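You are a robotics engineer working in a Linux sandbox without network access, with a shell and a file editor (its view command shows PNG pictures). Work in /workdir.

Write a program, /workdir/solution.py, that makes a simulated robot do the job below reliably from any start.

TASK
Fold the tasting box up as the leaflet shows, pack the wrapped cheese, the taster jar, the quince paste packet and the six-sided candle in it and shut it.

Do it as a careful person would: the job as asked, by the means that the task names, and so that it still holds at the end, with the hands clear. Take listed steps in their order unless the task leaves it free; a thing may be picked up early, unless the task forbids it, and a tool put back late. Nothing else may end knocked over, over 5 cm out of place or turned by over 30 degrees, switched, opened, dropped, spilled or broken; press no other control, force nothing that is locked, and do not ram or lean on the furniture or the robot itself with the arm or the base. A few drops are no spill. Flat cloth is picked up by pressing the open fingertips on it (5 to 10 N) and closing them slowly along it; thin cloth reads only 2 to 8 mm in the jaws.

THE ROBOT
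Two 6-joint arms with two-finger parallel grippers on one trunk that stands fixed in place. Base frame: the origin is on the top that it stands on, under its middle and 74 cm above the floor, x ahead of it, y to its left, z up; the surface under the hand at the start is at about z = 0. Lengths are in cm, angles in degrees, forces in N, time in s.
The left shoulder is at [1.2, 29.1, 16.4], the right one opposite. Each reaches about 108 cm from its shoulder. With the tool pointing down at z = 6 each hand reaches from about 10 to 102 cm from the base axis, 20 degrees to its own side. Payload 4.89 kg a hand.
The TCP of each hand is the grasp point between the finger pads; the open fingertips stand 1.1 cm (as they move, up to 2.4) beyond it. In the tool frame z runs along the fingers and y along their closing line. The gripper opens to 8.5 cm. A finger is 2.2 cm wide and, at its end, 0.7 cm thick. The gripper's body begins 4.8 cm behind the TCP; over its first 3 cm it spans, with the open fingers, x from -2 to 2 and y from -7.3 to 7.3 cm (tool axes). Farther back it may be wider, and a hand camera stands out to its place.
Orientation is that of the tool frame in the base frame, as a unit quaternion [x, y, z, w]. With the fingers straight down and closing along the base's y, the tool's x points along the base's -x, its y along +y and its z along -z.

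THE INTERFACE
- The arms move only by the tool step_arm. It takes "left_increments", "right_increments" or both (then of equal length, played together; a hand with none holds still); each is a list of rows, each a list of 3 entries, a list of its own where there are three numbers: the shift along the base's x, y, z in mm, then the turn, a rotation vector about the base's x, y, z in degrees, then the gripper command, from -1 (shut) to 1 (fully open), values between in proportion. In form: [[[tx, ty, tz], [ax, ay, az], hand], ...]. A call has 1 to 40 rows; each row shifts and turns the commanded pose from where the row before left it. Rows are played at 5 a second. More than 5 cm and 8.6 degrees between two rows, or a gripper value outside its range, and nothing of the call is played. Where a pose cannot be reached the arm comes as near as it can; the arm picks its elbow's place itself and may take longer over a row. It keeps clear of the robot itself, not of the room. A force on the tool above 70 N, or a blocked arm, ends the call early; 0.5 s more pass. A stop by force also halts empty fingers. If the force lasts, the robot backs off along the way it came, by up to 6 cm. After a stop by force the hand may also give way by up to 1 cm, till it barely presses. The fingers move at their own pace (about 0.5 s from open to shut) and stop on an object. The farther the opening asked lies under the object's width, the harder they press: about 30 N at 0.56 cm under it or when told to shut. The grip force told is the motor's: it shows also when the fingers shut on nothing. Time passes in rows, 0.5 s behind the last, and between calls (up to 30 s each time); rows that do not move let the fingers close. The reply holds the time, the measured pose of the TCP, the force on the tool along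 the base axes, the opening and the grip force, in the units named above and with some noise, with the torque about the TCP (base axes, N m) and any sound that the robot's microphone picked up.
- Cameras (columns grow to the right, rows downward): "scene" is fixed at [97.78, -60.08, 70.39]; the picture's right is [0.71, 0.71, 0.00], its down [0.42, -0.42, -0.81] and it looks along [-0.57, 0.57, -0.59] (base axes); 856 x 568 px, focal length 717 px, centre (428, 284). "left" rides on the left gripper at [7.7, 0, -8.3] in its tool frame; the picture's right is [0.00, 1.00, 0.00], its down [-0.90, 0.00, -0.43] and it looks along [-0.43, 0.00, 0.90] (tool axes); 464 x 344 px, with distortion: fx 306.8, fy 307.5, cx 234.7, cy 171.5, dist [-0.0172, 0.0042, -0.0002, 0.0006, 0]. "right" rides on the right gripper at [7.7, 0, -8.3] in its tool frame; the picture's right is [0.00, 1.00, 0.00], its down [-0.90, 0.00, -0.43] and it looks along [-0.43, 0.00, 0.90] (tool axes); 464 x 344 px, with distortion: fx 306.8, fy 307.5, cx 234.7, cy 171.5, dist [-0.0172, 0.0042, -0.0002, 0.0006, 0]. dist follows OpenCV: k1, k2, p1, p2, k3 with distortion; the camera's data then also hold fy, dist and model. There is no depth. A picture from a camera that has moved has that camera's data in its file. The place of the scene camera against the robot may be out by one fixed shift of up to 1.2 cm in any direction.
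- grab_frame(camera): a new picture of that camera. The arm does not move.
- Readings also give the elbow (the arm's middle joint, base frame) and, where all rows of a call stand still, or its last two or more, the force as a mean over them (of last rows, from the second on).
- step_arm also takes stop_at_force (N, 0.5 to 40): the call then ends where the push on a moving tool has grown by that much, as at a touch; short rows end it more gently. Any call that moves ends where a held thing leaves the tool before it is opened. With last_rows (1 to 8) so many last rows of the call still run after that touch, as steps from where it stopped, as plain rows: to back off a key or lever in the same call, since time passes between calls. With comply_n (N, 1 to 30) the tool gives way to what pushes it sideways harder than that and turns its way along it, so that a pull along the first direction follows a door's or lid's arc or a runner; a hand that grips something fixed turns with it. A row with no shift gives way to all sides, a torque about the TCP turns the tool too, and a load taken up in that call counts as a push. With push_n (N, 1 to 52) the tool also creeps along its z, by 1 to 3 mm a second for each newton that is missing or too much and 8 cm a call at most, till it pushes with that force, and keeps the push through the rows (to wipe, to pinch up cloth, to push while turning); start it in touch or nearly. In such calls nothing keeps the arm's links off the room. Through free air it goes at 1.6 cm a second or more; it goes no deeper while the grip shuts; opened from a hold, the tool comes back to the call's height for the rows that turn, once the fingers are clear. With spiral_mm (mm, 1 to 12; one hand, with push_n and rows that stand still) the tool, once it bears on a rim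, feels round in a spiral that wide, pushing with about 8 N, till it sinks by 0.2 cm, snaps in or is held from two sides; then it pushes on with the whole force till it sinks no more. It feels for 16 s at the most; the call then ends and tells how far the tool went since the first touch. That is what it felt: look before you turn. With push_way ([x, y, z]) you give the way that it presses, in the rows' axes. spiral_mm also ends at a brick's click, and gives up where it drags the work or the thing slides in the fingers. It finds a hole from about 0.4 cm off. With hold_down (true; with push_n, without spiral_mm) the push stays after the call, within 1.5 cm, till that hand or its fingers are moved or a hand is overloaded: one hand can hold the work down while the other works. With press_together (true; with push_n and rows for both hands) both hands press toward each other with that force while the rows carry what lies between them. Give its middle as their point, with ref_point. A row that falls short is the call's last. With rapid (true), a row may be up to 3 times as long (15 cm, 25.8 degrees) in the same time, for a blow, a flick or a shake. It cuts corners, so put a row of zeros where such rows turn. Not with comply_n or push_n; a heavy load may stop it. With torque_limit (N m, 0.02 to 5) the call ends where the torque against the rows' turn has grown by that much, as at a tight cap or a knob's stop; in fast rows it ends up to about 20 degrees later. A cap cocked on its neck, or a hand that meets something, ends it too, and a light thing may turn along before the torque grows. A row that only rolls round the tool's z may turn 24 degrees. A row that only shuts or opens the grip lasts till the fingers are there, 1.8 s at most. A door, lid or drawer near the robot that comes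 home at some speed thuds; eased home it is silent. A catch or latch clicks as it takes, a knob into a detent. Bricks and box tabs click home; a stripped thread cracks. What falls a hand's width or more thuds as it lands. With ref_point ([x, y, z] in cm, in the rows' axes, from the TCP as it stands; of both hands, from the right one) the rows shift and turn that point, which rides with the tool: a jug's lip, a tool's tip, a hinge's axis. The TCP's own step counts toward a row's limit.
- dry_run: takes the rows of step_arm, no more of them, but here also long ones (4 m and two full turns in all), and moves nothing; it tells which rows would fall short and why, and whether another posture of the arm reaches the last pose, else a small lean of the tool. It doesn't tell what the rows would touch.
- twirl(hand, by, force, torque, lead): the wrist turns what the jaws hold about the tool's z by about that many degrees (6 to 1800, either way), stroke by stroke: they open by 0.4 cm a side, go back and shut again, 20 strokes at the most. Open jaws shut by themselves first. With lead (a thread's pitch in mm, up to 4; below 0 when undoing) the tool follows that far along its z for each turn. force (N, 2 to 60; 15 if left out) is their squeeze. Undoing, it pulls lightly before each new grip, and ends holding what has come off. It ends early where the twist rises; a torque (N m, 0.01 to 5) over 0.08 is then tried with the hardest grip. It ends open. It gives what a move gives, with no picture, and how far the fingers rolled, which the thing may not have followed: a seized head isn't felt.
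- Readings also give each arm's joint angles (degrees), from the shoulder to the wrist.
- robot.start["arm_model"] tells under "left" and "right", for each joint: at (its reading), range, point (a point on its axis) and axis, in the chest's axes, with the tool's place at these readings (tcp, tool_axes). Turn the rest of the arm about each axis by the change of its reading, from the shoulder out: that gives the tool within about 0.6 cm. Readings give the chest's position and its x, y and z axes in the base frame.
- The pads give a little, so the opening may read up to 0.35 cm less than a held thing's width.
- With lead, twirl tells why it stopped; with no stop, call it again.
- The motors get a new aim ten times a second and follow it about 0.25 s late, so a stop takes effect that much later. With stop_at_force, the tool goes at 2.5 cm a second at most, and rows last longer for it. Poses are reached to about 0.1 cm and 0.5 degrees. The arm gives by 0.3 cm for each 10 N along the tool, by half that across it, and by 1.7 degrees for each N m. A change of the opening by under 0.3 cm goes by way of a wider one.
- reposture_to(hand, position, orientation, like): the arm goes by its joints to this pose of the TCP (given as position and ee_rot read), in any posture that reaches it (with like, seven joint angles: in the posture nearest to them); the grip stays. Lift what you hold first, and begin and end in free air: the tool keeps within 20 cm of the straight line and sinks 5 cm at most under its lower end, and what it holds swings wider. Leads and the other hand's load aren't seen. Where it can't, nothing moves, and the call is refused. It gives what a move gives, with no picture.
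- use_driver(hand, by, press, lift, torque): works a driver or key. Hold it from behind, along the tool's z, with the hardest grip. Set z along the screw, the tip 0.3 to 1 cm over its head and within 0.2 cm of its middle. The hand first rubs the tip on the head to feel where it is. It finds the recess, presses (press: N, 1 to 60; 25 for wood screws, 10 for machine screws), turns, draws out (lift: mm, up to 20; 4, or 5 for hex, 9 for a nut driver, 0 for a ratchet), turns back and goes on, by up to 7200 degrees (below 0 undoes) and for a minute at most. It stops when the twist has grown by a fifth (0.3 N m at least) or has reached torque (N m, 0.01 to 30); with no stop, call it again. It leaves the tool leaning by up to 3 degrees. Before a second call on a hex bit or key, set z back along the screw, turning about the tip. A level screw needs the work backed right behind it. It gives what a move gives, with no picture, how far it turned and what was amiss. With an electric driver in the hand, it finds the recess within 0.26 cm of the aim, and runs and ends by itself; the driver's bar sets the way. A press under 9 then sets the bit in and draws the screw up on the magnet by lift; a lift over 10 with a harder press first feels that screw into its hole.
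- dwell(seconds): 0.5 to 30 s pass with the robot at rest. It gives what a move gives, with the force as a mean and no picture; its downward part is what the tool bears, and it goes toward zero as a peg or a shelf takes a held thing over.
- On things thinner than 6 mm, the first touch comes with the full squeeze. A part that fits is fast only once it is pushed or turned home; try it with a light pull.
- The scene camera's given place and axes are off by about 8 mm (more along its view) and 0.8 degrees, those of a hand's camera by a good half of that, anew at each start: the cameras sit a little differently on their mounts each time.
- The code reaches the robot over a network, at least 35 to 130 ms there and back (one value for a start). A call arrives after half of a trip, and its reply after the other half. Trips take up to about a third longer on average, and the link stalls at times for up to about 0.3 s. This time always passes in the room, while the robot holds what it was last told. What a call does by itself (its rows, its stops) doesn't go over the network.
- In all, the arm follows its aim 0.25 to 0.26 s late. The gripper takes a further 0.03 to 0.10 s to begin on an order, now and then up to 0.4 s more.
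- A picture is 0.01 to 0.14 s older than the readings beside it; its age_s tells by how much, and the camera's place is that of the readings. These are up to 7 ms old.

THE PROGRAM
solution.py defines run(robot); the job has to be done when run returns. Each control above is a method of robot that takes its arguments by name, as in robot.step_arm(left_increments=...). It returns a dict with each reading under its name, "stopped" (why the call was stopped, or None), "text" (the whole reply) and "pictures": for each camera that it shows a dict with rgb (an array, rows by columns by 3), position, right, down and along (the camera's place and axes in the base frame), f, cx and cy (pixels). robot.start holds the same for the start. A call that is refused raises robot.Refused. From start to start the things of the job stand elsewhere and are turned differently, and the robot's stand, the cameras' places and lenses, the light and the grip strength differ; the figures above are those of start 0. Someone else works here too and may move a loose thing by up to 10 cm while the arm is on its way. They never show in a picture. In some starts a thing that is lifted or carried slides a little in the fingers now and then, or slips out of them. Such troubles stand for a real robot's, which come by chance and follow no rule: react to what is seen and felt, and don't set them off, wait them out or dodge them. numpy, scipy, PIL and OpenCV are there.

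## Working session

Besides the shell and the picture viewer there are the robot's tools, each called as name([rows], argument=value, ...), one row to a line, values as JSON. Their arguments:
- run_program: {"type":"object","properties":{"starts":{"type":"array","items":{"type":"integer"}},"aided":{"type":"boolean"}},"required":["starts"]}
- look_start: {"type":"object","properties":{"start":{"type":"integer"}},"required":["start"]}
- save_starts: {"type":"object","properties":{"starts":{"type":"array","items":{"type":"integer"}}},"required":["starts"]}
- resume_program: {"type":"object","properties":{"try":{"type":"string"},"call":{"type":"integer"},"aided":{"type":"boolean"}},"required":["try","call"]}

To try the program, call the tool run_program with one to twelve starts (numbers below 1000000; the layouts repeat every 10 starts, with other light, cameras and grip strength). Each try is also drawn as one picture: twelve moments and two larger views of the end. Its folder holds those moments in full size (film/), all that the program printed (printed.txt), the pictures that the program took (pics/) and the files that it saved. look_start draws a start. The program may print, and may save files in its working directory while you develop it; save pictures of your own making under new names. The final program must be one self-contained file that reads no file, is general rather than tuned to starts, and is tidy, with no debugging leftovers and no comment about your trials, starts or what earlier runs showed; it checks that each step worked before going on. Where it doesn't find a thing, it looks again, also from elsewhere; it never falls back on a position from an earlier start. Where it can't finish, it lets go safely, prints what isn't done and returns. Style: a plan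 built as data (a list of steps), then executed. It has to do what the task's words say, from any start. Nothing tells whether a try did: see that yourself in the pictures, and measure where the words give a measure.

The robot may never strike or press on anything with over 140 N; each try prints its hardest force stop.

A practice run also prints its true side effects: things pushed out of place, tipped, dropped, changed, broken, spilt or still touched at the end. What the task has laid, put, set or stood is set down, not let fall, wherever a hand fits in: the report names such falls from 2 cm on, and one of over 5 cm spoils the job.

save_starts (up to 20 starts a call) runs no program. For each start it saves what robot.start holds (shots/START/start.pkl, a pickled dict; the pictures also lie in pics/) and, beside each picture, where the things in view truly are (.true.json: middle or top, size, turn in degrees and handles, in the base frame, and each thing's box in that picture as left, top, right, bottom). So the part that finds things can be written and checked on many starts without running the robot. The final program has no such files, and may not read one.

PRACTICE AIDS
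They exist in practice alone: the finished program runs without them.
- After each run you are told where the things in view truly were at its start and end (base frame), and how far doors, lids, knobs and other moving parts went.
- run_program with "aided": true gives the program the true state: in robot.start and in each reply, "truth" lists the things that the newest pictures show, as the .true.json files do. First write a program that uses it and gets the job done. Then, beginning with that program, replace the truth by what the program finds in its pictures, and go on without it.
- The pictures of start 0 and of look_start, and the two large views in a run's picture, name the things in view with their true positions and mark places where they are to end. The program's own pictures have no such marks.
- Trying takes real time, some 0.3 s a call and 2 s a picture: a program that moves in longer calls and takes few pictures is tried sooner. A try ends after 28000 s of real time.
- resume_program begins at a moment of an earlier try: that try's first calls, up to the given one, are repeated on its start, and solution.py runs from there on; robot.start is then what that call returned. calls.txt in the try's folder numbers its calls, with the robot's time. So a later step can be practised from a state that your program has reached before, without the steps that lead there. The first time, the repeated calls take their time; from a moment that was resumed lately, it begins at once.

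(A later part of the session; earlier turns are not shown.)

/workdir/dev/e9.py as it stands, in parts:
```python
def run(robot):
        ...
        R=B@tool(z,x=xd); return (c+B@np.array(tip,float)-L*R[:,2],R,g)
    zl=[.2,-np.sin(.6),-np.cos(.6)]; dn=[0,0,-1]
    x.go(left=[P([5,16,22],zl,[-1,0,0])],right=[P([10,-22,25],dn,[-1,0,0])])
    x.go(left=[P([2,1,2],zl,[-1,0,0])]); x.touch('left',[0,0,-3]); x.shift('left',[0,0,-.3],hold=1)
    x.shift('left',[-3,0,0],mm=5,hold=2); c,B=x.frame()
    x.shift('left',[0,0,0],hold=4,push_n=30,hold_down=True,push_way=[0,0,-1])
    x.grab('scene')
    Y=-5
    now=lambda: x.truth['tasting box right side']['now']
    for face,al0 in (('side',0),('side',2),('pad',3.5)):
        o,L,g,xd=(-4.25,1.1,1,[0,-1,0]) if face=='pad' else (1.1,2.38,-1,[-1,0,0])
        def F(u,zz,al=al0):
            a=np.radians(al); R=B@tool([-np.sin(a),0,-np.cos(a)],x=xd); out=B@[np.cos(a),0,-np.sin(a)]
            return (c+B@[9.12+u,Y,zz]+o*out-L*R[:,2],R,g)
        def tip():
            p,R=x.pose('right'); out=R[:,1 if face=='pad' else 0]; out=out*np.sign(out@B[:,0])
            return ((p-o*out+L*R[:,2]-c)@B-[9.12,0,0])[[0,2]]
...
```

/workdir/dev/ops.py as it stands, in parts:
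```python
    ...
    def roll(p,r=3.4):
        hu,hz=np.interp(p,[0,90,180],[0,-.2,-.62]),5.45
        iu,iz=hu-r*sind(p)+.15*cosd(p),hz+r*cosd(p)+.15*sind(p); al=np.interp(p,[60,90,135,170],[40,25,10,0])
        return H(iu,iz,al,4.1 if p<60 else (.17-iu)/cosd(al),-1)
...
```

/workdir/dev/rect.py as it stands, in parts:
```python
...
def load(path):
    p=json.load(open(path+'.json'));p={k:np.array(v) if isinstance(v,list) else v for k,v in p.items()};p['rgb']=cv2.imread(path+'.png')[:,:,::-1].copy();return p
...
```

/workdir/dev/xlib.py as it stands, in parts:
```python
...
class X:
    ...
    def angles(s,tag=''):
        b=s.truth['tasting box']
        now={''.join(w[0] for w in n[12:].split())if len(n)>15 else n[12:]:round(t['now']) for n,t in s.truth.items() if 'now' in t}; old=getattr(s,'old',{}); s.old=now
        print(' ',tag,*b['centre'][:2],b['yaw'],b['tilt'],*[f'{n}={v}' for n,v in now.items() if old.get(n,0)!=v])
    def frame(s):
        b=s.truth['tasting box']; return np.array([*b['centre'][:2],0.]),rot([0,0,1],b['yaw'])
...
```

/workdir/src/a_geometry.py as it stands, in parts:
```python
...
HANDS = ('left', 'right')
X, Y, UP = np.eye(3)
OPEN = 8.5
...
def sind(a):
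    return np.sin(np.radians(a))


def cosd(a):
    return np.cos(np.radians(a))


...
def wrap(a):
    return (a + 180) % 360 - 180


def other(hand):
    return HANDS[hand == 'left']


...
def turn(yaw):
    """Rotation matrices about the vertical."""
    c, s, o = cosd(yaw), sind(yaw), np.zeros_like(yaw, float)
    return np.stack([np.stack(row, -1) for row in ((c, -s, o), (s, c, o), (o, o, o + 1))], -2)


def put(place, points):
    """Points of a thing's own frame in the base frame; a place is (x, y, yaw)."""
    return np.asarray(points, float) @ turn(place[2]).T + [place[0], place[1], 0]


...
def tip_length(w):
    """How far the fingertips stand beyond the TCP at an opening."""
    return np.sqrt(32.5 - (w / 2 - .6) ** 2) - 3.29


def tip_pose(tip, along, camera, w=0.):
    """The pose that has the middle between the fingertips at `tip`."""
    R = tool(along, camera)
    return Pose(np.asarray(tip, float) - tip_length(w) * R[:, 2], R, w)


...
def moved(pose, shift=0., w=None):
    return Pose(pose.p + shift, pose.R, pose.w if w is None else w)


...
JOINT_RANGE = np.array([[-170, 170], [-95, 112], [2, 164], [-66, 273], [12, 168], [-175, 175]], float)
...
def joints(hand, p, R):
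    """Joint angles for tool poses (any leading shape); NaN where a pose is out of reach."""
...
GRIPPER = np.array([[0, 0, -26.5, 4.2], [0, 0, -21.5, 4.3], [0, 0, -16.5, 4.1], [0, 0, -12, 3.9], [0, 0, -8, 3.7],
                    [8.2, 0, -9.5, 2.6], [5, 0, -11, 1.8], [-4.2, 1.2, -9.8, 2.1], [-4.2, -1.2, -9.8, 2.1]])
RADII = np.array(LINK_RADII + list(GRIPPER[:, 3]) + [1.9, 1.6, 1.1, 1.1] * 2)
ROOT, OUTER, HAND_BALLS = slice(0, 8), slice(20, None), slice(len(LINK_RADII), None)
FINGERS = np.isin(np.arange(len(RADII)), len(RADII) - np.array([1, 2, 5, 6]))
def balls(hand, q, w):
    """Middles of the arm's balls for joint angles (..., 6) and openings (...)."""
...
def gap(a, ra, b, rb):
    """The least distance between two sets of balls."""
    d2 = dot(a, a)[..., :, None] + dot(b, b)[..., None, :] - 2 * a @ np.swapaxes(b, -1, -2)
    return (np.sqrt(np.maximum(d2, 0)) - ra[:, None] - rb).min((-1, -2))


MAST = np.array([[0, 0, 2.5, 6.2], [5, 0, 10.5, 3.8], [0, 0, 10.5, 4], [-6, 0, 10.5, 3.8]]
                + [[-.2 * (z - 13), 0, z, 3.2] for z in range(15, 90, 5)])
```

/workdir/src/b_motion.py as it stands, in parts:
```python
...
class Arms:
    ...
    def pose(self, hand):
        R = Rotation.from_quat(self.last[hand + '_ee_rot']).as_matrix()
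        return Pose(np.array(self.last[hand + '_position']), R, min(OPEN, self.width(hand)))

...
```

```bash
cd /workdir; for n in 18 19 22 23 24 25 28; do echo "== $n"; cat dev/e$n.py; done; cat runs/025_start5/printed.txt | cut -c1-170 | head -90
```

```text
== 18
def run(robot):
    x=X(robot); x.grab('scene')
    hold(x,'left',[0,1,.3],[0,-.67,-.74],[-1,0,0],f=48)
    for sg in (-1,1): wall(x,'right',sg,-4.5,[0,-1])
    x.grab('scene'); ears(x,'right',-1); x.grab('scene')
    front_up(x,'right'); x.grab('scene'); front_roll(x,'right')
== 19
def run(robot):
    x=X(robot); x.grab('scene'); front_roll(x,'right')
== 22
def run(robot):
    x=X(robot); x.g['right']=1.0/4.25-1; x.grab('scene')
    H=Hinge(x,'right',[0,-9.7],[0,-1],[-1,0])
    free(x,'left'); c,B=x.frame(); x.angles()
    R=B@tool([0,-.7,-.7],x=[-1,0,0]); P=lambda z:(c+B@[7,-9.25,z]-2.38*R[:,2],R,-1)
    x.go(left=[P(9),P(6.8)],hold=1); x.show(); x.touch('left',[0,0,-1.5],f=5); x.show(); x.angles()
    for f in (10,18,28,40):
        x.shift('left',[0,0,0],hold=5,push_n=f,push_way=[0,0,-1]); x.show(f'press {f}'); x.angles()
    x.grab('scene'); free(x,'left'); x.angles()
    H.go([H(-.3,2.3,0,4,0)],hold=3); H.log('open')
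    H.go([H(-.3,14,0,4,0)],hold=1); H.log('away'); x.grab('scene'); x.grab('right')
== 23
def run(robot):
    x=X(robot); x.grab('scene'); c,B=x.frame()
    x.go(left=[(c+B@[8,22,22],B@tool([0,0,-1],x=[0,1,0]),1)],hold=2); x.grab('left')
    hold(x,'right',[0,-4,.3],[0,.3,-.95],[0,-1,0],f=30)
    ears(x,'left',1); x.grab('scene')
    x.go(left=[(c+B@[0,36,22],B@tool([0,0,-1],x=[0,1,0]),1)],hold=1)
    free(x,'right',12)
    hold(x,'right',[0,21,.3],[0,.67,-.74],[-1,0,0],f=48); x.grab('scene')
    for sg in (-1,1): flap(x,'left',[8.7*sg,27],[sg,0],[0,1],4.5,166); x.grab('scene')
    flap(x,'left',[0,33.24],[0,1],[-1,0],4.4,105); x.grab('scene')
== 24
def run(robot):
    x=X(robot); x.grab('scene'); free(x,'right',6); away(x,'right'); x.grab('scene'); x.grab('right')
    pack(x,'left','six-sided candle',[3.8,3.8],4.3); away(x,'left')
    pack(x,'right','wrapped cheese',[3.8,-3.8],5.2); away(x,'right'); x.grab('right'); x.grab('scene')
    pack(x,'right','taster jar',[-3.8,3.8],4.8)
    pack(x,'right','quince paste packet',[-3.6,-3.6],4.4); x.grab('right'); x.grab('scene')
    hold(x,'right',[0,-9.5,5.7],[0,sind(55),-cosd(55)],[-1,0,0],f=15); x.angles(); x.fr=x.frame()
    def P(tb,tl,al,g,up=0):
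        R=lean(x,al,[0,-cosd(al),sind(al)]); return (lidpt(x,tb,tl,11,-2.8,8.7)-(1.4+up)*R[:,2],R,g)
    x.go(left=[P(0,0,50,-.3,10),P(0,0,50,-.3)],hold=1); x.go(left=[P(0,0,50,-1)],hold=3); x.show('pinch')
    for t0,t1 in ((0,30),(30,60),(60,90)):
        x.go(left=[P(t,0,50-t*.9,-1) for t in range(t0+5,t1+1,5)],hold=1); x.show(f'up {t1}'); x.angles()
    x.grab('scene')
    x.go(left=[P(90,t,-31-t*.3,-1) for t in range(5,31,5)],hold=1); x.show('lid 30'); x.angles(); x.grab('scene')
    x.go(left=[P(90-t*35,30-t*20,-40+t*45,-1) for t in np.linspace(0,1,9)],hold=1); x.show('back'); x.angles()
    x.go(left=[P(55,10,5,-.3)],hold=3); x.go(left=[P(55,10,5,-.3,12)],hold=1); x.angles(); x.grab('scene')
== 25
def run(robot):
    x=X(robot); x.g['left']=-.3; x.grab('scene'); x.grab('left'); x.angles(); x.fr=x.frame(); c,B=x.fr
    free(x,'right',3); Q=B@tool([0,sind(40),-cosd(40)],x=[-1,0,0]); S=lambda y,z:(c+B@[0,y,z]-2.38*Q[:,2],Q,-1)
    x.go(right=[S(-12,4),S(-10.3,2.5)],hold=1)
    def P(tb,tl,a=15,n=.7):
        al=np.interp(tb+tl,[40,90,180],[70,45,30]); R=lean(x,al,[-1,0,0]); return (lidpt(x,tb,tl,a,n)-2.38*R[:,2],R,-1)
    p=P(30,5,15,3); x.go(left=[(x.cmd['left'][0]+[0,5,5],x.cmd['left'][1]),(p[0]+[0,14,12],p[1],-1),(p[0]+[0,12,0],p[1],-1),p],hold=1); x.show(); x.angles()
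    way=[(35,7),(50,7),(70,7),(88,9),(89,25),(89,40),(89,55),(89,65),(89,72)]
    for a,b in zip(way,way[1:]):
        x.go(left=[P(*(np.array(a)+(np.array(b)-a)*t)) for t in (.25,.5,.75,1)],hold=1); x.show(str(b)); x.angles()
        if b[1] in (25,55,72): x.grab('scene')
== 28
def run(robot):
    x=X(robot); x.grab('scene'); x.angles(); x.fr=x.frame(); c,B=x.fr
    Q=lean(x,-55,[-1,0,0]); S=lambda y,z:(c+B@[0,y,z]-2.38*Q[:,2],Q,-1)
    x.shift('right',B@[0,-9,0]); x.shift('left',B@[0,16,6],hold=2); x.angles()
    x.go(left=[vblock(x,40,7)],hold=2); x.angles(); x.go(left=[vblock(x,40,0)],hold=2,mm=10); x.angles()
    x.go(left=[vblock(x,t,-.1) for t in (50,60,68)],hold=2); x.show(); x.angles()
    x.go(right=[S(-19,13),S(-11.5,12.5)],hold=1); x.angles()
    for y,z in ((-9.8,10.5),(-8.3,9.5),(-7.4,9.3)):
        x.go(right=[S(y,z)],hold=2); x.show(f'flap {y}'); x.angles()
    x.grab('scene')
    for tl,y,z in ((72,-7.6,8.3),(76,-7.9,7.3),(79,-8.2,6.8),(81,-8.4,6.6)):
        x.go(left=[vblock(x,tl,-.1)],right=[S(y,z)],hold=2,mm=5); x.show(f'tuck {tl}'); x.angles()
    x.grab('scene'); x.shift('right',B@[0,-8,3],hold=1); x.angles()
    for tl in (85,88,91,93):
        x.go(left=[vblock(x,tl,-.1)],hold=2,mm=5); x.show(f'shut {tl}'); x.angles()
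    x.grab('scene'); x.shift('left',B@[0,4,10],mm=10,hold=5); x.shift('left',B@[0,2,3],mm=10,hold=5); x.angles(); x.last=robot.dwell(seconds=10); x.note(x.last); x.grab('scene'); x.angles()
in [3.79 6.09] F [ 1.78 -0.1 ] w 4.17   47.3 -4.4 2.0 0 iw=4 wt=4 rs=82 ls=82 fw=86 rfe=89 lfe=89 rbe=-35 lbe=-36
roll 45 [0.74 5.51] F [2.48 3.1 ] w 4.18   47.3 -4.4 2.0 0 iw=12 wt=28 fw=92 rfe=107 lfe=107
roll 90 [0.14 4.26] F [3.16 9.8 ] w 4.28   47.3 -4.4 2.0 0 iw=28 wt=56 rfe=106 lfe=106
roll 120 [-0.04  4.02] F [-0.02 28.4 ] w 3.89   47.3 -4.4 2.0 0 iw=81 wt=27 rs=83 ls=84 fw=91 rfe=99 lfe=100
roll 150 [0.08 2.72] F [1.08 9.8 ] w 2.57   47.3 -4.4 2.0 0 iw=98 wt=50 rs=86 ls=86 fw=90 rfe=91 lfe=91
roll 170 [0.05 2.43] F [0.83 6.1 ] w 1.59   47.3 -4.4 2.0 0 iw=111 wt=56 rs=87 ls=87 rfe=90 lfe=90
roll 180 [0.04 2.33] F [1.19 6.1 ] w 1.03   47.3 -4.4 2.0 0 iw=120 wt=57 rs=88 ls=88
squeeze [-0.37  2.33] F [1.03 8.1 ] w 0.93   47.3 -4.4 2.0 0 wt=59
open [1.6  2.17] F [-1.63  2.1 ] w 3.98   47.3 -4.4 2.0 0 iw=107 wt=47 fw=88
away [ 1.6  14.02] F [1.2 0.4] w 3.98   47.3 -4.4 2.0 0 iw=67 wt=31 rs=85 ls=87 fw=52 rfe=85 lfe=85
```

```bash
cd /workdir; head -c 1500 runs/036_start6/calls.txt; echo; cat > dev/t1.py <<'E'
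import pickle
exec(open('src/a_geometry.py').read())
np.set_printoptions(precision=1,suppress=True,linewidth=160)
for k in (2,4,6):
    pics,T=pickle.load(open(f'runs/036_start{k}/survey.pkl','rb'))
    for p in pics[-3:-1]:
        B={}
        for h,(pp,R,w) in p['poses'].items(): q=joints(h,pp,R); B[h]=balls(h,q,w); 
        print(k,pp,q,'mast',gap(B['right'],RADII,MAST[:,:3],MAST[:,3]).round(1),'self',gap(B['right'][OUTER],RADII[OUTER],B['right'][ROOT],RADII[ROOT]).round(1),'arms',gap(B['right'],RADII,B['left'],RADII).round(1))
E
python3 dev/t1.py
```

```text
1 0.1 s grab_frame
2 2.0 s step_arm
3 7.0 s step_arm
4 7.2 s grab_frame
5 7.3 s grab_frame
6 11.4 s step_arm
7 11.6 s grab_frame
8 11.7 s grab_frame
9 15.8 s step_arm
10 15.9 s grab_frame
11 16.0 s grab_frame
12 20.3 s step_arm
13 20.4 s grab_frame
14 20.6 s grab_frame
15 23.7 s step_arm
16 23.8 s grab_frame
17 23.9 s grab_frame
18 24.1 s grab_frame
19 30.4 s step_arm
20 39.0 s step_arm
21 41.7 s step_arm
22 41.9 s grab_frame
23 50.6 s step_arm
24 50.7 s grab_frame
25 55.0 s step_arm
26 56.2 s step_arm
27 61.9 s step_arm
28 62.0 s grab_frame
29 69.7 s step_arm
30 69.8 s grab_frame
31 76.9 s step_arm
32 77.0 s grab_frame

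2 [33.4 -0.5 31. ] [ 41.   -1.5  96.8  95.2  90.1 -97.5] mast 20.8 self 30.2 arms 24.5
2 [20.6 25.6 31.1] [66.6 26.1 62.7 88.6 90.  66.2] mast 11.9 self 39.2 arms -1.6
4 [26.8 -7.7 30.9] [  39.3  -15.2  108.5   92.7   90.  -102.6] mast 20.5 self 26.7 arms 25.3
4 [20.3 20.2 31.2] [64.9 18.3 73.5 91.5 90.1 65.2] mast 15.8 self 36.7 arms -0.9
6 [28.1 -4.8 30.9] [  41.2  -10.8  105.3   94.5   89.8 -100.5] mast 20.9 self 27.6 arms 23.9
6 [20.6 24.7 31.4] [66.2 24.6 64.6 89.2 89.6 64.4] mast 12.6 self 38.8 arms -1.5
```

View /workdir/runs/036_start8/pics/021_scene.png

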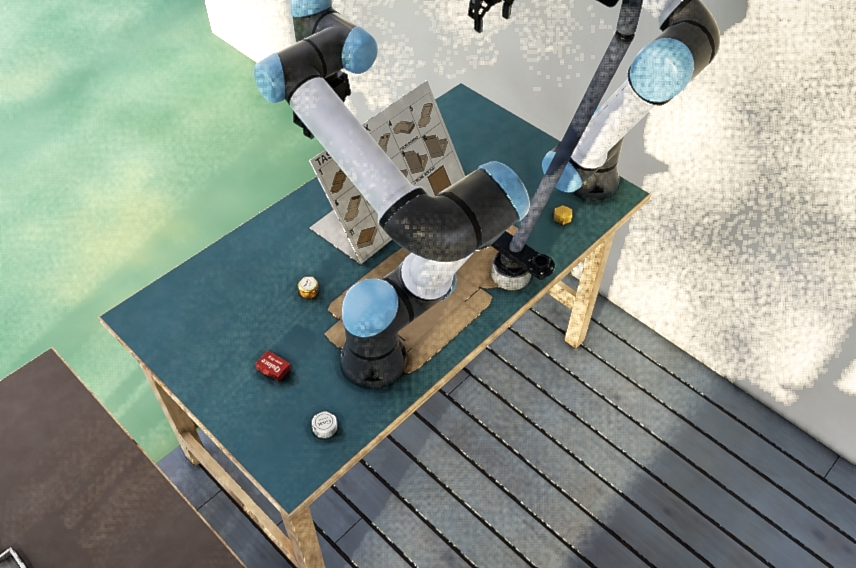

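View /workdir/runs/036_start5/pics/021_scene.png

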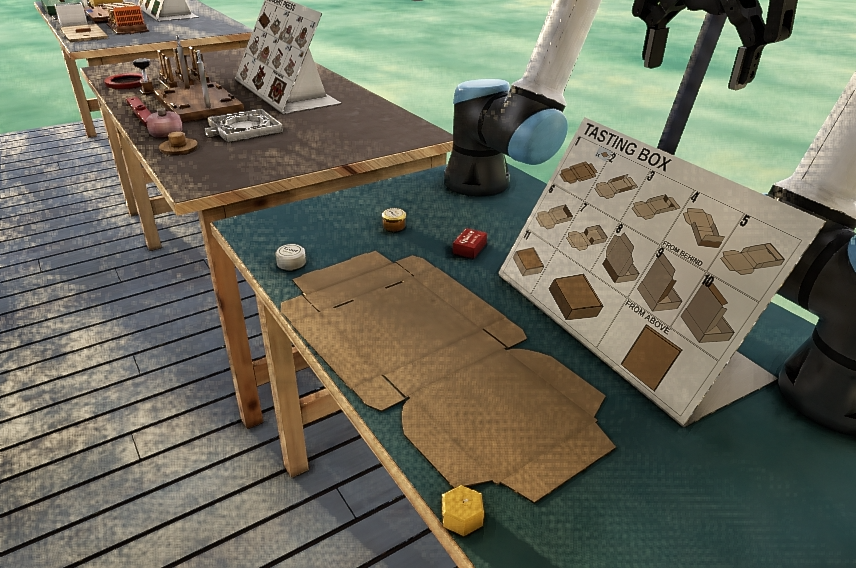

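```bash
cd /workdir; cat > src/c_box.py <<'E'


# ---------------------------------------------------------------- the box, the leaflet and the things

# The box's frame has its origin under the middle of the base and y towards the lid.
RIGHT, LEFT, BACK, FRONT = 1, -1, 1, -1
SIDE_NAME, END_NAME = {RIGHT: 'right', LEFT: 'left'}, {BACK: 'back', FRONT: 'front'}
CARD, WALL, LID, FLAP, WING = .3, 5.3, 18.29, 4.4, 4.5
SIDE_X, EAR_Y, FRONT_Y, BACK_Y, WING_X = 9.12, 9.3, -9.7, 9.65, 8.7
LID_Y = BACK_Y + WALL
FLAP_Y = LID_Y + LID

Panel = namedtuple('Panel', 'parent at out outline')       # the crease's place and the way from it to the panel


def both_sides(*half):
    return list(half) + [(-x, y) for x, y in reversed(half)]


PANELS = {
    'base': Panel(None, (0, BACK_Y), (0, -1), both_sides((SIDE_X, FRONT_Y), (SIDE_X, BACK_Y))),
    'front wall': Panel('base', (0, FRONT_Y), (0, -1), both_sides((9.1, -15), (9.1, FRONT_Y))),
    'wall top': Panel('front wall', (0, -15), (0, -1), both_sides((8.9, -15.62), (8.9, -15))),
    'inner wall': Panel('wall top', (0, -15.62), (0, -1), both_sides((8.6, -20.7), (8.9, -15.62))),
    'back wall': Panel('base', (0, BACK_Y), (0, 1), both_sides((9.1, BACK_Y), (9.1, LID_Y))),
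    'lid': Panel('back wall', (0, LID_Y), (0, 1), both_sides((WING_X, LID_Y), (WING_X, FLAP_Y))),
    'flap': Panel('lid', (0, FLAP_Y), (0, 1), both_sides((8.2, FLAP_Y), (7, FLAP_Y + FLAP))),
}
for side, word in SIDE_NAME.items():
    PANELS[f'{word} side'] = Panel('base', (side * SIDE_X, 0), (side, 0), np.array(
        [(SIDE_X, -EAR_Y), (14.42, -EAR_Y), (14.42, EAR_Y), (SIDE_X, EAR_Y)]) * (side, 1))
    PANELS[f'{word} wing'] = Panel('lid', (side * WING_X, 0), (side, 0), np.array(
        [(WING_X, 15.3), (10.5, 15.75), (11.95, 16.8), (12.9, 18.3), (13.2, 20), (13.2, 30.4), (WING_X, 32.2)]) * (side, 1))
    for end, which in END_NAME.items():
        PANELS[f'{word} {which} ear'] = Panel(f'{word} side', (0, end * EAR_Y), (0, end), np.array(
            [(9.32, EAR_Y), (14.12, EAR_Y), (14.12, 15.05), (9.32, 15.05)]) * (side, end))


def panel_frames(place, angles):
    """For each panel the rotation and shift from the flat blank to the base frame."""
    frames = {None: (turn(place[2]), put(place, [0, 0, 0]))}
    for name, panel in PANELS.items():
        R, t = frames[panel.parent]
        x, y = panel.out
        K, a = np.array([[0, 0, -x], [0, 0, -y], [x, y, 0]]), angles.get(name, 0)
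        bend, at = np.eye(3) + sind(a) * K + (1 - cosd(a)) * K @ K, np.array([*panel.at, CARD / 2])
        frames[name] = R @ bend, t + R @ (at - bend @ at)
    return frames


def box_slabs(place, angles):
    """The panels as slabs: middle, axes and half sizes."""
    frames, slabs = panel_frames(place, angles), []
    for name, panel in PANELS.items():
        (R, t), low, high = frames[name], np.min(panel.outline, 0), np.max(panel.outline, 0)
        slabs.append((R @ [*(low + high) / 2, CARD / 2] + t, R, np.array([*(high - low) / 2, CARD / 2])))
    return slabs


def slab_gap(points, slabs):
    """The distance from each point to the nearest slab."""
    return np.min([np.linalg.norm(np.maximum(np.abs((points - middle) @ R) - half, 0), axis=-1)
                   for middle, R, half in slabs], 0)


# The leaflet's frame has its origin under the middle of the board's lower edge and y towards its back.
BOARD_WIDTH, BOARD_LENGTH, BOARD_SLOPE, FOOT = 42., 29.7, 63., 19.3
BOARD_UP = np.array([0, cosd(BOARD_SLOPE), sind(BOARD_SLOPE)])


def leaflet_slabs(place):
    R = turn(place[2])
    board = R @ np.column_stack([X, BOARD_UP, np.cross(X, BOARD_UP)])
    return [(put(place, BOARD_UP * BOARD_LENGTH / 2), board, np.array([BOARD_WIDTH / 2, BOARD_LENGTH / 2, .3])),
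            (put(place, [0, FOOT / 2, 0]), R, np.array([BOARD_WIDTH / 2, FOOT / 2, .5])),
            (put(place, [0, 13, 7]), R, np.array([1, 5, 7]))]
E
cat > dev/geo.py <<'E'
class Crease:
    """Hand poses at a crease: u runs outward from it, z up and s along it, towards the camera."""

    def __init__(self, at, out, camera):
        self.at, self.out, self.camera = (np.array([*v, 0.]) for v in (at, out, camera))

    def __call__(self, u, z, lean=0., w=OPEN, finger=1, s=0.):
        """The pose with the pad's tip of the outer (1) or inner (-1) finger at u, z, s."""
        across = self.out * cosd(lean) - UP * sind(lean)
        tip = self.at + u * self.out + z * UP + s * self.camera - finger * w / 2 * across
        return tip_pose(tip, -UP * cosd(lean) - self.out * sind(lean), self.camera, w)

    def behind(self, r, angle, lean, **more):
        """The pose with a pad's tip on the back of the panel, r from the crease."""
        return self(r * cosd(angle) + .15 * sind(angle), .15 + r * sind(angle) - .15 * cosd(angle), lean, **more)

def leaning(tip, lean, camera, w=0.):
    """A hand that leans towards the box's back (over 0) or front (under 0)."""
    return tip_pose(tip, -UP * cosd(lean) - Y * sind(lean), camera, w)
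def lid_point(wall, lid, a, n=0., x=0.):
    g = wall + lid
    return np.array([x, BACK_Y + WALL * cosd(wall) + a * cosd(g) + n * sind(g), .15 + WALL * sind(wall) + a * sind(g) - n * cosd(g)])
def corner(lid, back=0., c=1):
    lean = min(np.arange(0, 80, .1), key=lambda a: abs(8.5 * sind(a) - 1.8 - (8.5 * cosd(a) - .25) * cosd(lid) / sind(lid)))
    return leaning([0, 9.9 + back - 4.25 * cosd(lean), 3.8 + 4.25 * sind(lean)], lean, c*X, OPEN)
S=(1,-1)
def fold(C,L,top): return [C(L+.6,9,3.5),C(L+.6,.1,3.5),C.behind(L-1.1,60,15),C.behind(L-1.1,top,15)]
def ear(side,end):
    C=Crease((side*SIDE_X,end*EAR_Y),(side,0),(0,end))
    def e(p,r=3.4,w=6.5):
        h=1.1*abs(sind(p))+.5*abs(cosd(p))+.15
        return C(-r*sind(p)+h*cosd(p)+.45,2.3,0,w,-1,r*cosd(p)+h*sind(p))
    return [moved(e(-70),7*UP),e(-70),e(0),e(90),e(150)]
def opts():
    O={}
    mid=lambda e,c: leaning([0,-e,.3],-42*e,c*X)
    for s in S: O[f'wall{s}']=[((e,c),fold(Crease((s*SIDE_X,4.5*e),(s,0),(0,e)),WALL,160),[mid(e,c)]) for e in S for c in S]
    for s in S: O[f'fear{s}']=[((c,),ear(s,-1),[mid(-1,c)]) for c in S]
    O['fup']=[((s,k,c),[tip_pose([s*10,FRONT_Y-9.5*cosd(t),9.5*sind(t)+z],-UP,k*X) for t,z in((0,9),(0,0),(36,0))],[mid(-1,c)]) for s in S for k in S for c in S]
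    F=lambda k:Crease((0,FRONT_Y),(0,-1),(k,0))
    O['fpush']=[((k,c),[F(k)(12.5,6,45),F(k)(12.5,.55,45),F(k).behind(8.5,50,30),F(k).behind(8.3,90,20),F(k)(13,7,40,4.1,-1),F(k)(12,3.6,40,4.1,-1),F(k)(.7,8.7,40,4.1,-1),F(k)(-3,5,25,3.5,-1),F(k)(-.3,2.05,0,1,0)],[mid(-1,c)]) for k in S for c in S]
    O['click']=[((k,c),[F(k)(-.3,2.05,0,1,0)],[leaning([-7*k,-9.25,z],45,c*X) for z in (9,5.5)]) for k in S for c in S]
    tray=leaning([0,-4,.3],-17,-Y)
    for s in S: O[f'bear{s}']=[((),ear(s,1),[tray])]
    O['bup']=[((s,k),[tip_pose([s*14.2,BACK_Y+20*cosd(t),20*sind(t)+z],-UP,k*X) for t,z in((0,9),(0,0),(45,0),(90,0))],[tray]) for s in S for k in S]
    lid=lambda c:leaning([0,21,.3],-42,c*X)
    for s in S: O[f'wing{s}']=[((c,),fold(Crease((s*WING_X,27),(s,0),(0,1)),WING,166),[lid(c)]) for c in S]
    O['flap']=[((k,c),fold(Crease((0,FLAP_Y),(0,1),(k,0)),FLAP,105),[lid(c)]) for k in S for c in S]
    O['pinch']=[((s,k),[leaning(lid_point(t,0,11,-1.8,s*WING_X),40-.9*t,k*Y) for t in(0,45,88)],None) for s in S for k in S]
    O['push']=[((k,c),[leaning(lid_point(a,b,16,n),l,k*X) for a,b,n,l in((25,5,3,50),(60,7,1,48),(89,10,.7,45),(89,50,.7,37))],[leaning([0,-10.3,2.5],-40,c*X)]) for k in S for c in S]
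    O['shut']=[((k,c),[corner(40,7,k),corner(40,0,k),corner(68,0,k),corner(80,0,k)],[leaning([0,y,z],-55,c*X) for y,z in((-19,13),(-19,13),(-7.4,9.3),(-8.4,6.6))]) for k in S for c in S]
    return O
E
cat > dev/feas.py <<'E'
import sys,time
for f in ('src/a_geometry.py','src/c_box.py','dev/geo.py'): exec(open(f).read())
np.set_printoptions(precision=1,suppress=True,linewidth=200)
L={0:((50.6,-12.3,-15),(19.5,2.1,84),66),1:((52.5,-8.8,4),(20.1,-3.2,98),66),5:((48.5,-5.1,3),(19.1,14.2,85),62.5),9:((48.8,-20.9,-8),(17.9,1.4,89),64.5),
2:((27.6,7.6,33),(-16,8,90),43.5),3:((18.3,2.4,-25),(-22,14,90),33.5),7:((21,2.1,-20),(-19,13,90),39),8:((11.6,24.3,-179),(39.9,3.7,-87),63),88:((11.6,24.3,-179),(52,3.7,-90),63)}
def body(hand,places,poses):
    p=np.array([a.p for a in poses]);R=np.array([a.R for a in poses]);w=np.array([a.w for a in poses])
    T=turn(places[:,2]); P=np.einsum('mij,nj->mni',T,p)+(places*[1,1,0])[:,None]; Q=T[:,None]@R
    q=joints(hand,P,Q); B=balls(hand,q,w)
    m=np.minimum(q-JOINT_RANGE[:,0],JOINT_RANGE[:,1]-q).min(-1)/4
    t=(B[...,2]-RADII)[...,2:-8].min(-1)
    l=(slab_gap(B,SL)-RADII).min(-1)
    ma=gap(B,RADII,MAST[:,:3],MAST[:,3]); se=gap(B[...,OUTER,:],RADII[OUTER],B[...,ROOT,:],RADII[ROOT])
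    return B,np.nan_to_num(np.stack([m,t,l,ma,se],-1),nan=-50).min(1)
def clear(places,h,w,hp):
    B,c=body(h,places,w)
    if hp is None: return np.c_[c,c[:,0]*0+9]
    B2,c2=body(other(h),places,hp)
    return np.c_[np.minimum(c,c2),np.nan_to_num(gap(B,RADII,B2,RADII),nan=-50).min(1)+1.5]
O=opts()
if __name__=='__main__':
  for k in map(int,sys.argv[1:]):
    pl,lf,edge=L[k]; lp=(*put(lf,[0,-9.65,0])[:2],lf[2]); SL=leaflet_slabs(lp); print('==',k)
    for n,o in O.items():
        r=[(clear(np.array([pl]),h,w,hp)[0],h,c) for c,w,hp in o for h in HANDS]; b=max(r,key=lambda a:a[0].min()); 
        if b[0].min()<2 or len(sys.argv)==2: print(f'{n:7}',*b)
E
python3 dev/feas.py 5;  python3 dev/feas.py 0 1 9 2 3 7 8
```

```text
== 5
wall1   [ 5.8  4.3  2.4 17.7 22.3  3.6] right (-1, 1)
wall-1  [ 8.8  4.3  2.4 17.1 19.6  3.6] left (1, -1)
fear1   [ 5.8  4.3  2.4 17.3 22.3  8.8] right (1,)
fear-1  [ 5.8  4.3  2.4 17.6 14.   8.8] right (1,)
fup     [ 5.8  4.3  2.4 17.1 22.3 17.1] right (1, -1, 1)
fpush   [ 5.8  4.3  2.4 17.1 18.5  4.4] right (-1, 1)
click   [ 2.3  8.8  2.4 17.6 23.1  0.7] right (1, 1)
bear1   [10.2  6.5  1.4 17.4 22.   7.3] left ()
bear-1  [ 8.7  6.5  0.4 15.7 19.3  7.3] left ()
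bup     [10.2  6.5  0.6 17.1 22.  17.4] left (1, -1)
wing1   [ 7.4  4.3  1.6 17.1 24.1  3.6] left (1,)
wing-1  [ 4.7  4.3  1.4 17.3 11.4  3.6] left (1,)
flap    [ 7.3  4.3  2.3 17.1 16.8  4.3] left (-1, 1)
pinch   [ 5.5  3.2  2.   7.7 20.7  9. ] right (-1, 1)
push    [ 0.6  6.8 -0.7 17.2 16.6 10.6] left (1, 1)
shut    [ 3.2  8.7  0.7 17.1 16.  10.6] left (-1, 1)
== 0
fear-1  [ 5.   4.3  1.6 17.4 12.   8.8] right (-1,)
click   [ 4.9  8.8  6.8 17.3 20.6  0.7] right (1, 1)
bear1   [ 8.4  6.5  0.4 17.2 19.   7.3] left ()
wing1   [10.1  4.3  1.2 17.5 26.2  3.6] left (1,)
== 1
fear1   [ 6.9  4.3  1.9 17.2 25.3  8.8] right (1,)
fear-1  [ 6.1  4.3  1.2 17.3 14.4  8.8] right (1,)
click   [ 0.8  8.8  5.8 17.3 24.   0.7] right (1, 1)
== 9
wall1   [ 6.5  4.3  1.1 17.1 23.9  3.6] right (-1, 1)
fear1   [ 6.5  4.3  1.1 17.1 23.2  8.8] right (1,)
fear-1  [ 2.9  4.3  1.1 17.1  7.2  8.8] right (1,)
fup     [ 6.5  4.3  1.1 17.8 22.3 17.1] right (1, -1, 1)
fpush   [ 6.5  4.3  1.1 17.1 16.1  4.4] right (-1, 1)
click   [ 0.2  8.8  4.4 16.1 18.1  0.7] right (1, 1)
bear1   [ 7.3  6.5 -1.6 17.1 16.8  7.3] left ()
wing1   [ 5.8  4.3  0.6 17.4 21.8  3.6] left (1,)
push    [ 5.3  6.8  2.  17.1 14.9 10.6] left (-1, 1)
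shut    [ 2.3  8.7  1.1 17.5 16.2 10.6] left (1, 1)
== 2
wall-1  [ 5.5  4.3  1.7  1.7 13.   3.6] left (1, -1)
fear1   [-0.9  4.3  6.9 13.1 -1.9  8.8] right (1,)
fear-1  [-0.9  4.3  6.9  6.7 -1.9  8.8] right (1,)
fpush   [-0.9  4.3  6.9 13.1 -1.9  4.4] right (1, 1)
click   [0.9 8.8 2.2 7.6 9.9 0.7] right (1, 1)
bear-1  [ 3.6  6.5  1.7 -2.1  9.1  7.3] left ()
bup     [-0.5  6.5  1.8  6.6 -1.2 13.7] left (-1, 1)
wing1   [-0.7  4.3 -4.2  6.4 -5.   2.7] left (1,)
wing-1  [-1.   4.3  1.7  7.6 -3.7  3.6] left (1,)
flap    [ 6.4  4.3  3.6 -0.8 12.5 -5.8] right (1, 1)
pinch   [ 6.   3.2  6.8 -2.5 19.7  9. ] right (-1, 1)
push    [-50.  -50.  -50.  -50.  -50.  -48.5] left (1, 1)
shut    [ 7.5  8.7  2.  -2.2 30.3 -6.3] right (1, 1)
== 3
wall-1  [1.9 4.3 5.2 1.  5.5 3.6] left (1, 1)
fear-1  [-0.2  4.3  8.  -5.8  5.2  8.8] right (1,)
fup     [ 1.6  4.3 12.   9.9  4.  17.1] right (1, 1, -1)
fpush   [ 8.6  4.3  4.3  0.3 21.8 -6.6] left (1, 1)
click   [ 2.1  8.8  7.7 -1.2  5.3  0.7] right (1, 1)
bear1   [ 4.2  6.5  8.4  1.4 10.4  7.3] left ()
bear-1  [1.1 6.5 6.1 1.4 2.7 7.3] left ()
bup     [ 4.2  6.5  9.3  1.4 10.4 17.4] left (1, -1)
wing-1  [-1.1  4.3 -4.5  2.3 -3.   3.6] left (1,)
push    [-2.1  6.8 10.   5.9 -5.  10.6] left (1, 1)
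shut    [10.3  8.7  4.4  0.6 29.4 -4.7] right (1, 1)
== 7
wall-1  [1.8 4.3 2.8 2.1 5.2 3.6] left (1, 1)
fear-1  [ 7.1  4.3  2.  -6.2 18.  -3.1] left (1,)
fpush   [ 9.   4.3  2.  -0.4 22.6 -4.2] left (1, 1)
click   [ 3.8  8.8  6.7  0.9 13.7  0.7] right (-1, 1)
bear-1  [1.4 6.5 3.5 4.5 3.6 7.3] left ()
wing-1  [-1.1  4.3  4.4  4.  15.4 -4.6] right (1,)
push    [-2.5  6.8  7.7  8.3 -6.1 10.6] left (1, 1)
shut    [ 9.6  8.7  2.1 -0.4 29.8 -4. ] right (1, 1)
== 8
wall1   [ 0.2  4.3 13.6 -4.2  0.4 -5.3] left (1, 1)
wall-1  [ 0.2  4.3  4.1 -3.3 -1.7  3.6] left (-1, 1)
fear1   [-0.5  4.3 13.7 -0.1 12.4 -7. ] right (1,)
fear-1  [ 0.   4.3  5.8 -3.3 -1.5  2.6] left (1,)
fup     [ 6.1  4.3  5.8  0.1 12.4 -0.3] right (-1, -1, 1)
fpush   [-50.  -50.  -50.  -50.  -50.  -48.5] left (1, 1)
click   [ 3.7  8.8 13.6  2.2  1.2 -4.8] right (-1, 1)
bear1   [-0.1  6.5 13.3 -2.1  4.2 -6.1] left ()
bear-1  [ 2.3  6.5 -1.2  0.7  7.3 -5.2] left ()
bup     [ 2.3  6.5  3.1  0.7 19.6 -3.8] left (-1, 1)
wing1   [-1.3  4.3 13.7 -4.5 -3.2  3.6] right (1,)
wing-1  [-1.3  4.3  3.2 -0.2 -3.2  3.6] right (1,)
flap    [-1.3  4.3 13.7  1.7 -3.2  4.3] right (1, 1)
pinch   [3.7 3.2 6.4 7.7 1.9 9. ] left (-1, 1)
push    [-50.  -50.  -50.  -50.  -50.  -48.5] left (1, 1)
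shut    [-50.  -50.  -50.  -50.  -50.  -48.5] left (1, 1)
```

```bash
cd /workdir; cat > dev/feas2.py <<'E'
import sys,time,itertools
for f in ('src/a_geometry.py','src/c_box.py','dev/geo.py'): exec(open(f).read())
np.set_printoptions(precision=1,suppress=True,linewidth=200)
L={0:((50.6,-12.3,-15),(19.5,2.1,84),(-4,63.5,-65,65)),1:((52.5,-8.8,4),(20.1,-3.2,98),(-4,66,-65,65)),5:((48.5,-5.1,3),(19.1,14.2,85),(-7,62.5,-50,80)),9:((48.8,-20.9,-8),(17.9,1.4,89),(-5,64.5,-75,55)),
2:((27.6,7.6,33),(-16,8,90),(-26,43.5,-53,77)),3:((18.3,2.4,-25),(-22,14,90),(-36,33.5,-53,77)),7:((21,2.1,-20),(-19,13,90),(-31,39,-50,80)),8:((11.6,24.3,-179),(39.9,3.7,-87),(-7,63,-50,80)),88:((11.6,24.3,-179),(52,3.7,-90),(-7,63,-50,80))}
def hb(pose):
    x,y,z=pose.R.T; w=pose.w; tip=tip_length(w)
    f=((4.5+.13*w,-5.8),(1.9+.38*w,tip-5.6),(w/2+.2,tip-2.8),(w/2+.1,tip-.9))
    return np.array([pose.p+a*x+b*y+c*z for a,b,c,_ in GRIPPER]+[pose.p+s*b*y+c*z for s in(1,-1) for b,c in f])
RH=RADII[HAND_BALLS]
def holds(pts,e,work,angles):
    out=[]; W=np.array([hb(p) for p in work]); sl=[s for s,n in zip(box_slabs((0,0,0),angles),PANELS)]
    for pt,lean,az,cam in itertools.product(pts,(12,27,42),(0,-40,40),range(4)):
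        if lean==12 and az: continue
        d=turn(az)@(e*Y); P=tip_pose([*pt,.3],-UP*cosd(lean)-d*sind(lean),turn(90*cam)@d); B=hb(P)
        if gap(W,RH,B,RH).min()>1.5 and (slab_gap(B,sl)-RH)[~FINGERS[HAND_BALLS]].min()>.3: out.append(HOLD.setdefault((pt,lean,az,cam,e),[P]))
    return out
HOLD={}
A1={'right side':90,'left side':90}; A2=dict(A1,**{'front wall':90,'wall top':90,'inner wall':90,'right front ear':90,'left front ear':90}); A3=dict(A2,**{'right back ear':90,'left back ear':90})
O={}
for n,o in opts().items():
    seen={}
    for c,w,hp in o:
        key=tuple(np.round(np.concatenate([np.r_[p.p,p.R.ravel()] for p in w]),2)); seen.setdefault(key,(c,w,[]))[2].append(hp)
    V=[]
    for c,w,hs in seen.values():
        if n.startswith('wall'): hs=holds([(0,-c[0])],-c[0],w,A1)
        elif n[0]=='f' and n!='flap': hs=holds([(0,1),(0,5)],1,w,A1)
        elif n[0]=='b': hs=holds([(0,-3),(0,1)],-1,w,A2)
        elif n[:4] in('wing','flap'): hs=holds([(0,21)],-1,w,A3)
        elif n=='click': hs=[[tip_pose([-7*c[0],-9.25,z],-UP*cosd(l)-turn(az*c[0])@Y*sind(l),turn(az*c[0]+k)@Y) for z in(9,5.5)] for l in(45,) for az in(0,30,60,90) for k in(0,90,-90)]
        V.append((c,w,hs))
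    O[n]=V
print({n:[len(h) for _,_,h in v] for n,v in O.items()})
def body(hand,places,poses):
    p=np.array([a.p for a in poses]);R=np.array([a.R for a in poses]);w=np.array([a.w for a in poses])
    T=turn(places[:,2]); P=np.einsum('mij,nj->mni',T,p)+(places*[1,1,0])[:,None]; Q=T[:,None]@R
    q=joints(hand,P,Q); B=balls(hand,q,w)
    m=np.minimum(q-JOINT_RANGE[:,0],JOINT_RANGE[:,1]-q).min(-1)/3
    t=(B[...,2]-RADII)[...,2:-8].min(-1)
    l=(slab_gap(B,SL)-RADII).min(-1)
    ma=gap(B,RADII,MAST[:,:3],MAST[:,3]); se=gap(B[...,OUTER,:],RADII[OUTER],B[...,ROOT,:],RADII[ROOT])
    return B,np.nan_to_num(np.stack([m,t,l,ma,se],-1),nan=-50).min((1,2))
def feas(n,places,need):
    ok=np.zeros(len(places),bool)
    for h in HANDS:
        for c,w,hs in O[n]:
            i=np.flatnonzero(~ok)
            if not len(i): return ok
            B,cl=body(h,places[i],w); B=B[cl>need]; i=i[cl>need]
            for hp in hs:
                if not len(i): break
                if hp is None: ok[i]=True; break
                B2,c2=body(other(h),places[i],hp); g=(c2>need)&(np.nan_to_num(gap(B,RADII,B2,RADII),nan=-9).min(1)>(-1 if n=='click' else 1))
                ok[i[g]]=True; i=i[~g]; B=B[~g]
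    return ok
PTS=np.array([[*v,0] for p in PANELS.values() for a,b in zip(p.outline,np.roll(p.outline,1,0)) for v in np.linspace(a,b,4)])
FEET=np.array([[0,0,6.2],[6,42,7.6],[6,-42,7.6]])
for k in map(int,sys.argv[1:]):
    t0=time.time(); pl,lf,tb=L[k]; lp=(*put(lf,[0,-9.65,0])[:2],lf[2]); SL=leaflet_slabs(lp)
    G=np.array(list(itertools.product(np.arange(10,62,2.5),np.arange(-45,60,3.5),np.arange(-180,180,12))))
    on=lambda pts:np.einsum('mij,nj->mni',turn(G[:,2]),np.array(pts,float))+(G*[1,1,0])[:,None]
    P=on([[a,b,0] for a in(-7,7) for b in(-8,8)]+[[a,24,0] for a in(-3,3)]); G=G[((P[...,0]>tb[0])&(P[...,0]<tb[1])&(P[...,1]>tb[2])&(P[...,1]<tb[3])).all(1)]
    P=on(PTS); G=G[(slab_gap(P,SL).min(1)>1)&((np.linalg.norm(P[:,:,None,:2]-FEET[:,:2],axis=-1)-FEET[:,2]).min((1,2))>.5)]
    cost=np.hypot(*(G-pl)[:,:2].T)+.3*abs(wrap(G[:,2]-pl[2])); G=G[np.argsort(cost)]; print('==',k,len(G),end=' '); first=True
    for n in O:
        ok=feas(n,G,1.5)
        if not ok.any(): print('FAIL',n,G[:3].tolist(),end=' '); continue
        G=G[ok]; print(n,len(G),end=', ')
    print('\n',G[:5].tolist(),round(time.time()-t0))
E
python3 dev/feas2.py 0 1 5 9 2 3 7 8 88
```

```text
{'wall1': [5, 5], 'wall-1': [5, 5], 'fear1': [43], 'fear-1': [43], 'fup': [44, 44, 44, 44], 'fpush': [30, 30], 'click': [12, 12], 'bear1': [17], 'bear-1': [17], 'bup': [21, 21, 21, 21], 'wing1': [5], 'wing-1': [5], 'flap': [9, 9], 'pinch': [1, 1, 1, 1], 'push': [2, 2], 'shut': [2, 2]}
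== 0 1260 wall1 858, wall-1 727, fear1 530, fear-1 290, fup 290, fpush 218, click 180, bear1 86, bear-1 58, bup 58, wing1 30, wing-1 22, flap 22, pinch 22, push 21, shut 21, 
 [[50.0, -13.5, -12.0], [50.0, -17.0, -12.0], [50.0, -13.5, 0.0], [50.0, -20.5, -12.0], [50.0, -17.0, 0.0]] 4
== 1 1682 wall1 1097, wall-1 926, fear1 578, fear-1 415, fup 414, fpush 311, click 265, bear1 213, bear-1 111, bup 111, wing1 96, wing-1 57, flap 57, pinch 57, push 50, shut 49, 
 [[55.0, -6.5, -12.0], [52.5, -3.0, 12.0], [52.5, 0.5, 0.0], [55.0, -3.0, -12.0], [52.5, 0.5, 12.0]] 6
== 5 1235 wall1 718, wall-1 636, fear1 525, fear-1 344, fup 336, fpush 182, click 160, bear1 83, bear-1 61, bup 54, wing1 25, wing-1 25, flap 19, pinch 13, FAIL push [[47.5, -13.5, -12.0], [50.0, -13.5, -12.0], [47.5, -17.0, -12.0]] shut 4, 
 [[47.5, -13.5, -12.0], [47.5, -17.0, -12.0], [50.0, -17.0, -12.0], [45.0, -20.5, -24.0]] 5
== 9 1343 wall1 893, wall-1 694, fear1 476, fear-1 227, fup 227, fpush 146, click 112, bear1 33, bear-1 13, bup 13, wing1 2, wing-1 1, FAIL flap [[47.5, -31.0, -36.0]] FAIL pinch [[47.5, -31.0, -36.0]] FAIL push [[47.5, -31.0, -36.0]] FAIL shut [[47.5, -31.0, -36.0]] 
 [[47.5, -31.0, -36.0]] 5
== 2 830 wall1 635, wall-1 437, fear1 302, fear-1 173, fup 166, fpush 125, click 125, bear1 79, bear-1 30, bup 30, wing1 17, wing-1 4, flap 4, pinch 4, push 4, shut 4, 
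 [[35.0, -6.5, 0.0], [35.0, -10.0, 0.0], [35.0, 7.5, -180.0], [35.0, 11.0, -180.0]] 4
== 3 58 wall1 43, wall-1 33, fear1 17, fear-1 5, fup 5, FAIL fpush [[25.0, -3.0, 0.0], [22.5, -3.0, 12.0], [25.0, -6.5, 0.0]] click 5, bear1 3, FAIL bear-1 [[25.0, -3.0, 0.0], [22.5, -3.0, 12.0], [25.0, -6.5, 0.0]] bup 3, wing1 3, FAIL wing-1 [[25.0, -3.0, 0.0], [22.5, -3.0, 12.0], [25.0, -6.5, 0.0]] FAIL flap [[25.0, -3.0, 0.0], [22.5, -3.0, 12.0], [25.0, -6.5, 0.0]] pinch 2, FAIL push [[25.0, -3.0, 0.0], [25.0, -6.5, 0.0]] FAIL shut [[25.0, -3.0, 0.0], [25.0, -6.5, 0.0]] 
 [[25.0, -3.0, 0.0], [25.0, -6.5, 0.0]] 1
== 7 389 wall1 306, wall-1 227, fear1 146, fear-1 66, fup 62, fpush 36, click 36, bear1 19, bear-1 4, bup 4, wing1 2, FAIL wing-1 [[30.0, 4.0, 12.0], [30.0, 7.5, 12.0]] FAIL flap [[30.0, 4.0, 12.0], [30.0, 7.5, 12.0]] pinch 2, FAIL push [[30.0, 4.0, 12.0], [30.0, 7.5, 12.0]] FAIL shut [[30.0, 4.0, 12.0], [30.0, 7.5, 12.0]] 
 [[30.0, 4.0, 12.0], [30.0, 7.5, 12.0]] 2
== 8 397 FAIL wall1 [[27.5, 56.5, -132.0], [30.0, 56.5, -132.0], [27.5, 49.5, 108.0]] FAIL wall-1 [[27.5, 56.5, -132.0], [30.0, 56.5, -132.0], [27.5, 49.5, 108.0]] fear1 1, FAIL fear-1 [[47.5, -38.0, 72.0]] fup 1, FAIL fpush [[47.5, -38.0, 72.0]] click 1, FAIL bear1 [[47.5, -38.0, 72.0]] FAIL bear-1 [[47.5, -38.0, 72.0]] bup 1, FAIL wing1 [[47.5, -38.0, 72.0]] FAIL wing-1 [[47.5, -38.0, 72.0]] FAIL flap [[47.5, -38.0, 72.0]] FAIL pinch [[47.5, -38.0, 72.0]] FAIL push [[47.5, -38.0, 72.0]] FAIL shut [[47.5, -38.0, 72.0]] 
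 [[47.5, -38.0, 72.0]] 4
== 88 618 wall1 186, wall-1 21, fear1 8, FAIL fear-1 [[22.5, 4.0, 168.0], [37.5, 39.0, -72.0], [37.5, 46.0, -60.0]] fup 6, fpush 1, click 1, FAIL bear1 [[47.5, 46.0, 60.0]] FAIL bear-1 [[47.5, 46.0, 60.0]] FAIL bup [[47.5, 46.0, 60.0]] FAIL wing1 [[47.5, 46.0, 60.0]] FAIL wing-1 [[47.5, 46.0, 60.0]] FAIL flap [[47.5, 46.0, 60.0]] pinch 1, FAIL push [[47.5, 46.0, 60.0]] FAIL shut [[47.5, 46.0, 60.0]] 
 [[47.5, 46.0, 60.0]] 2
```

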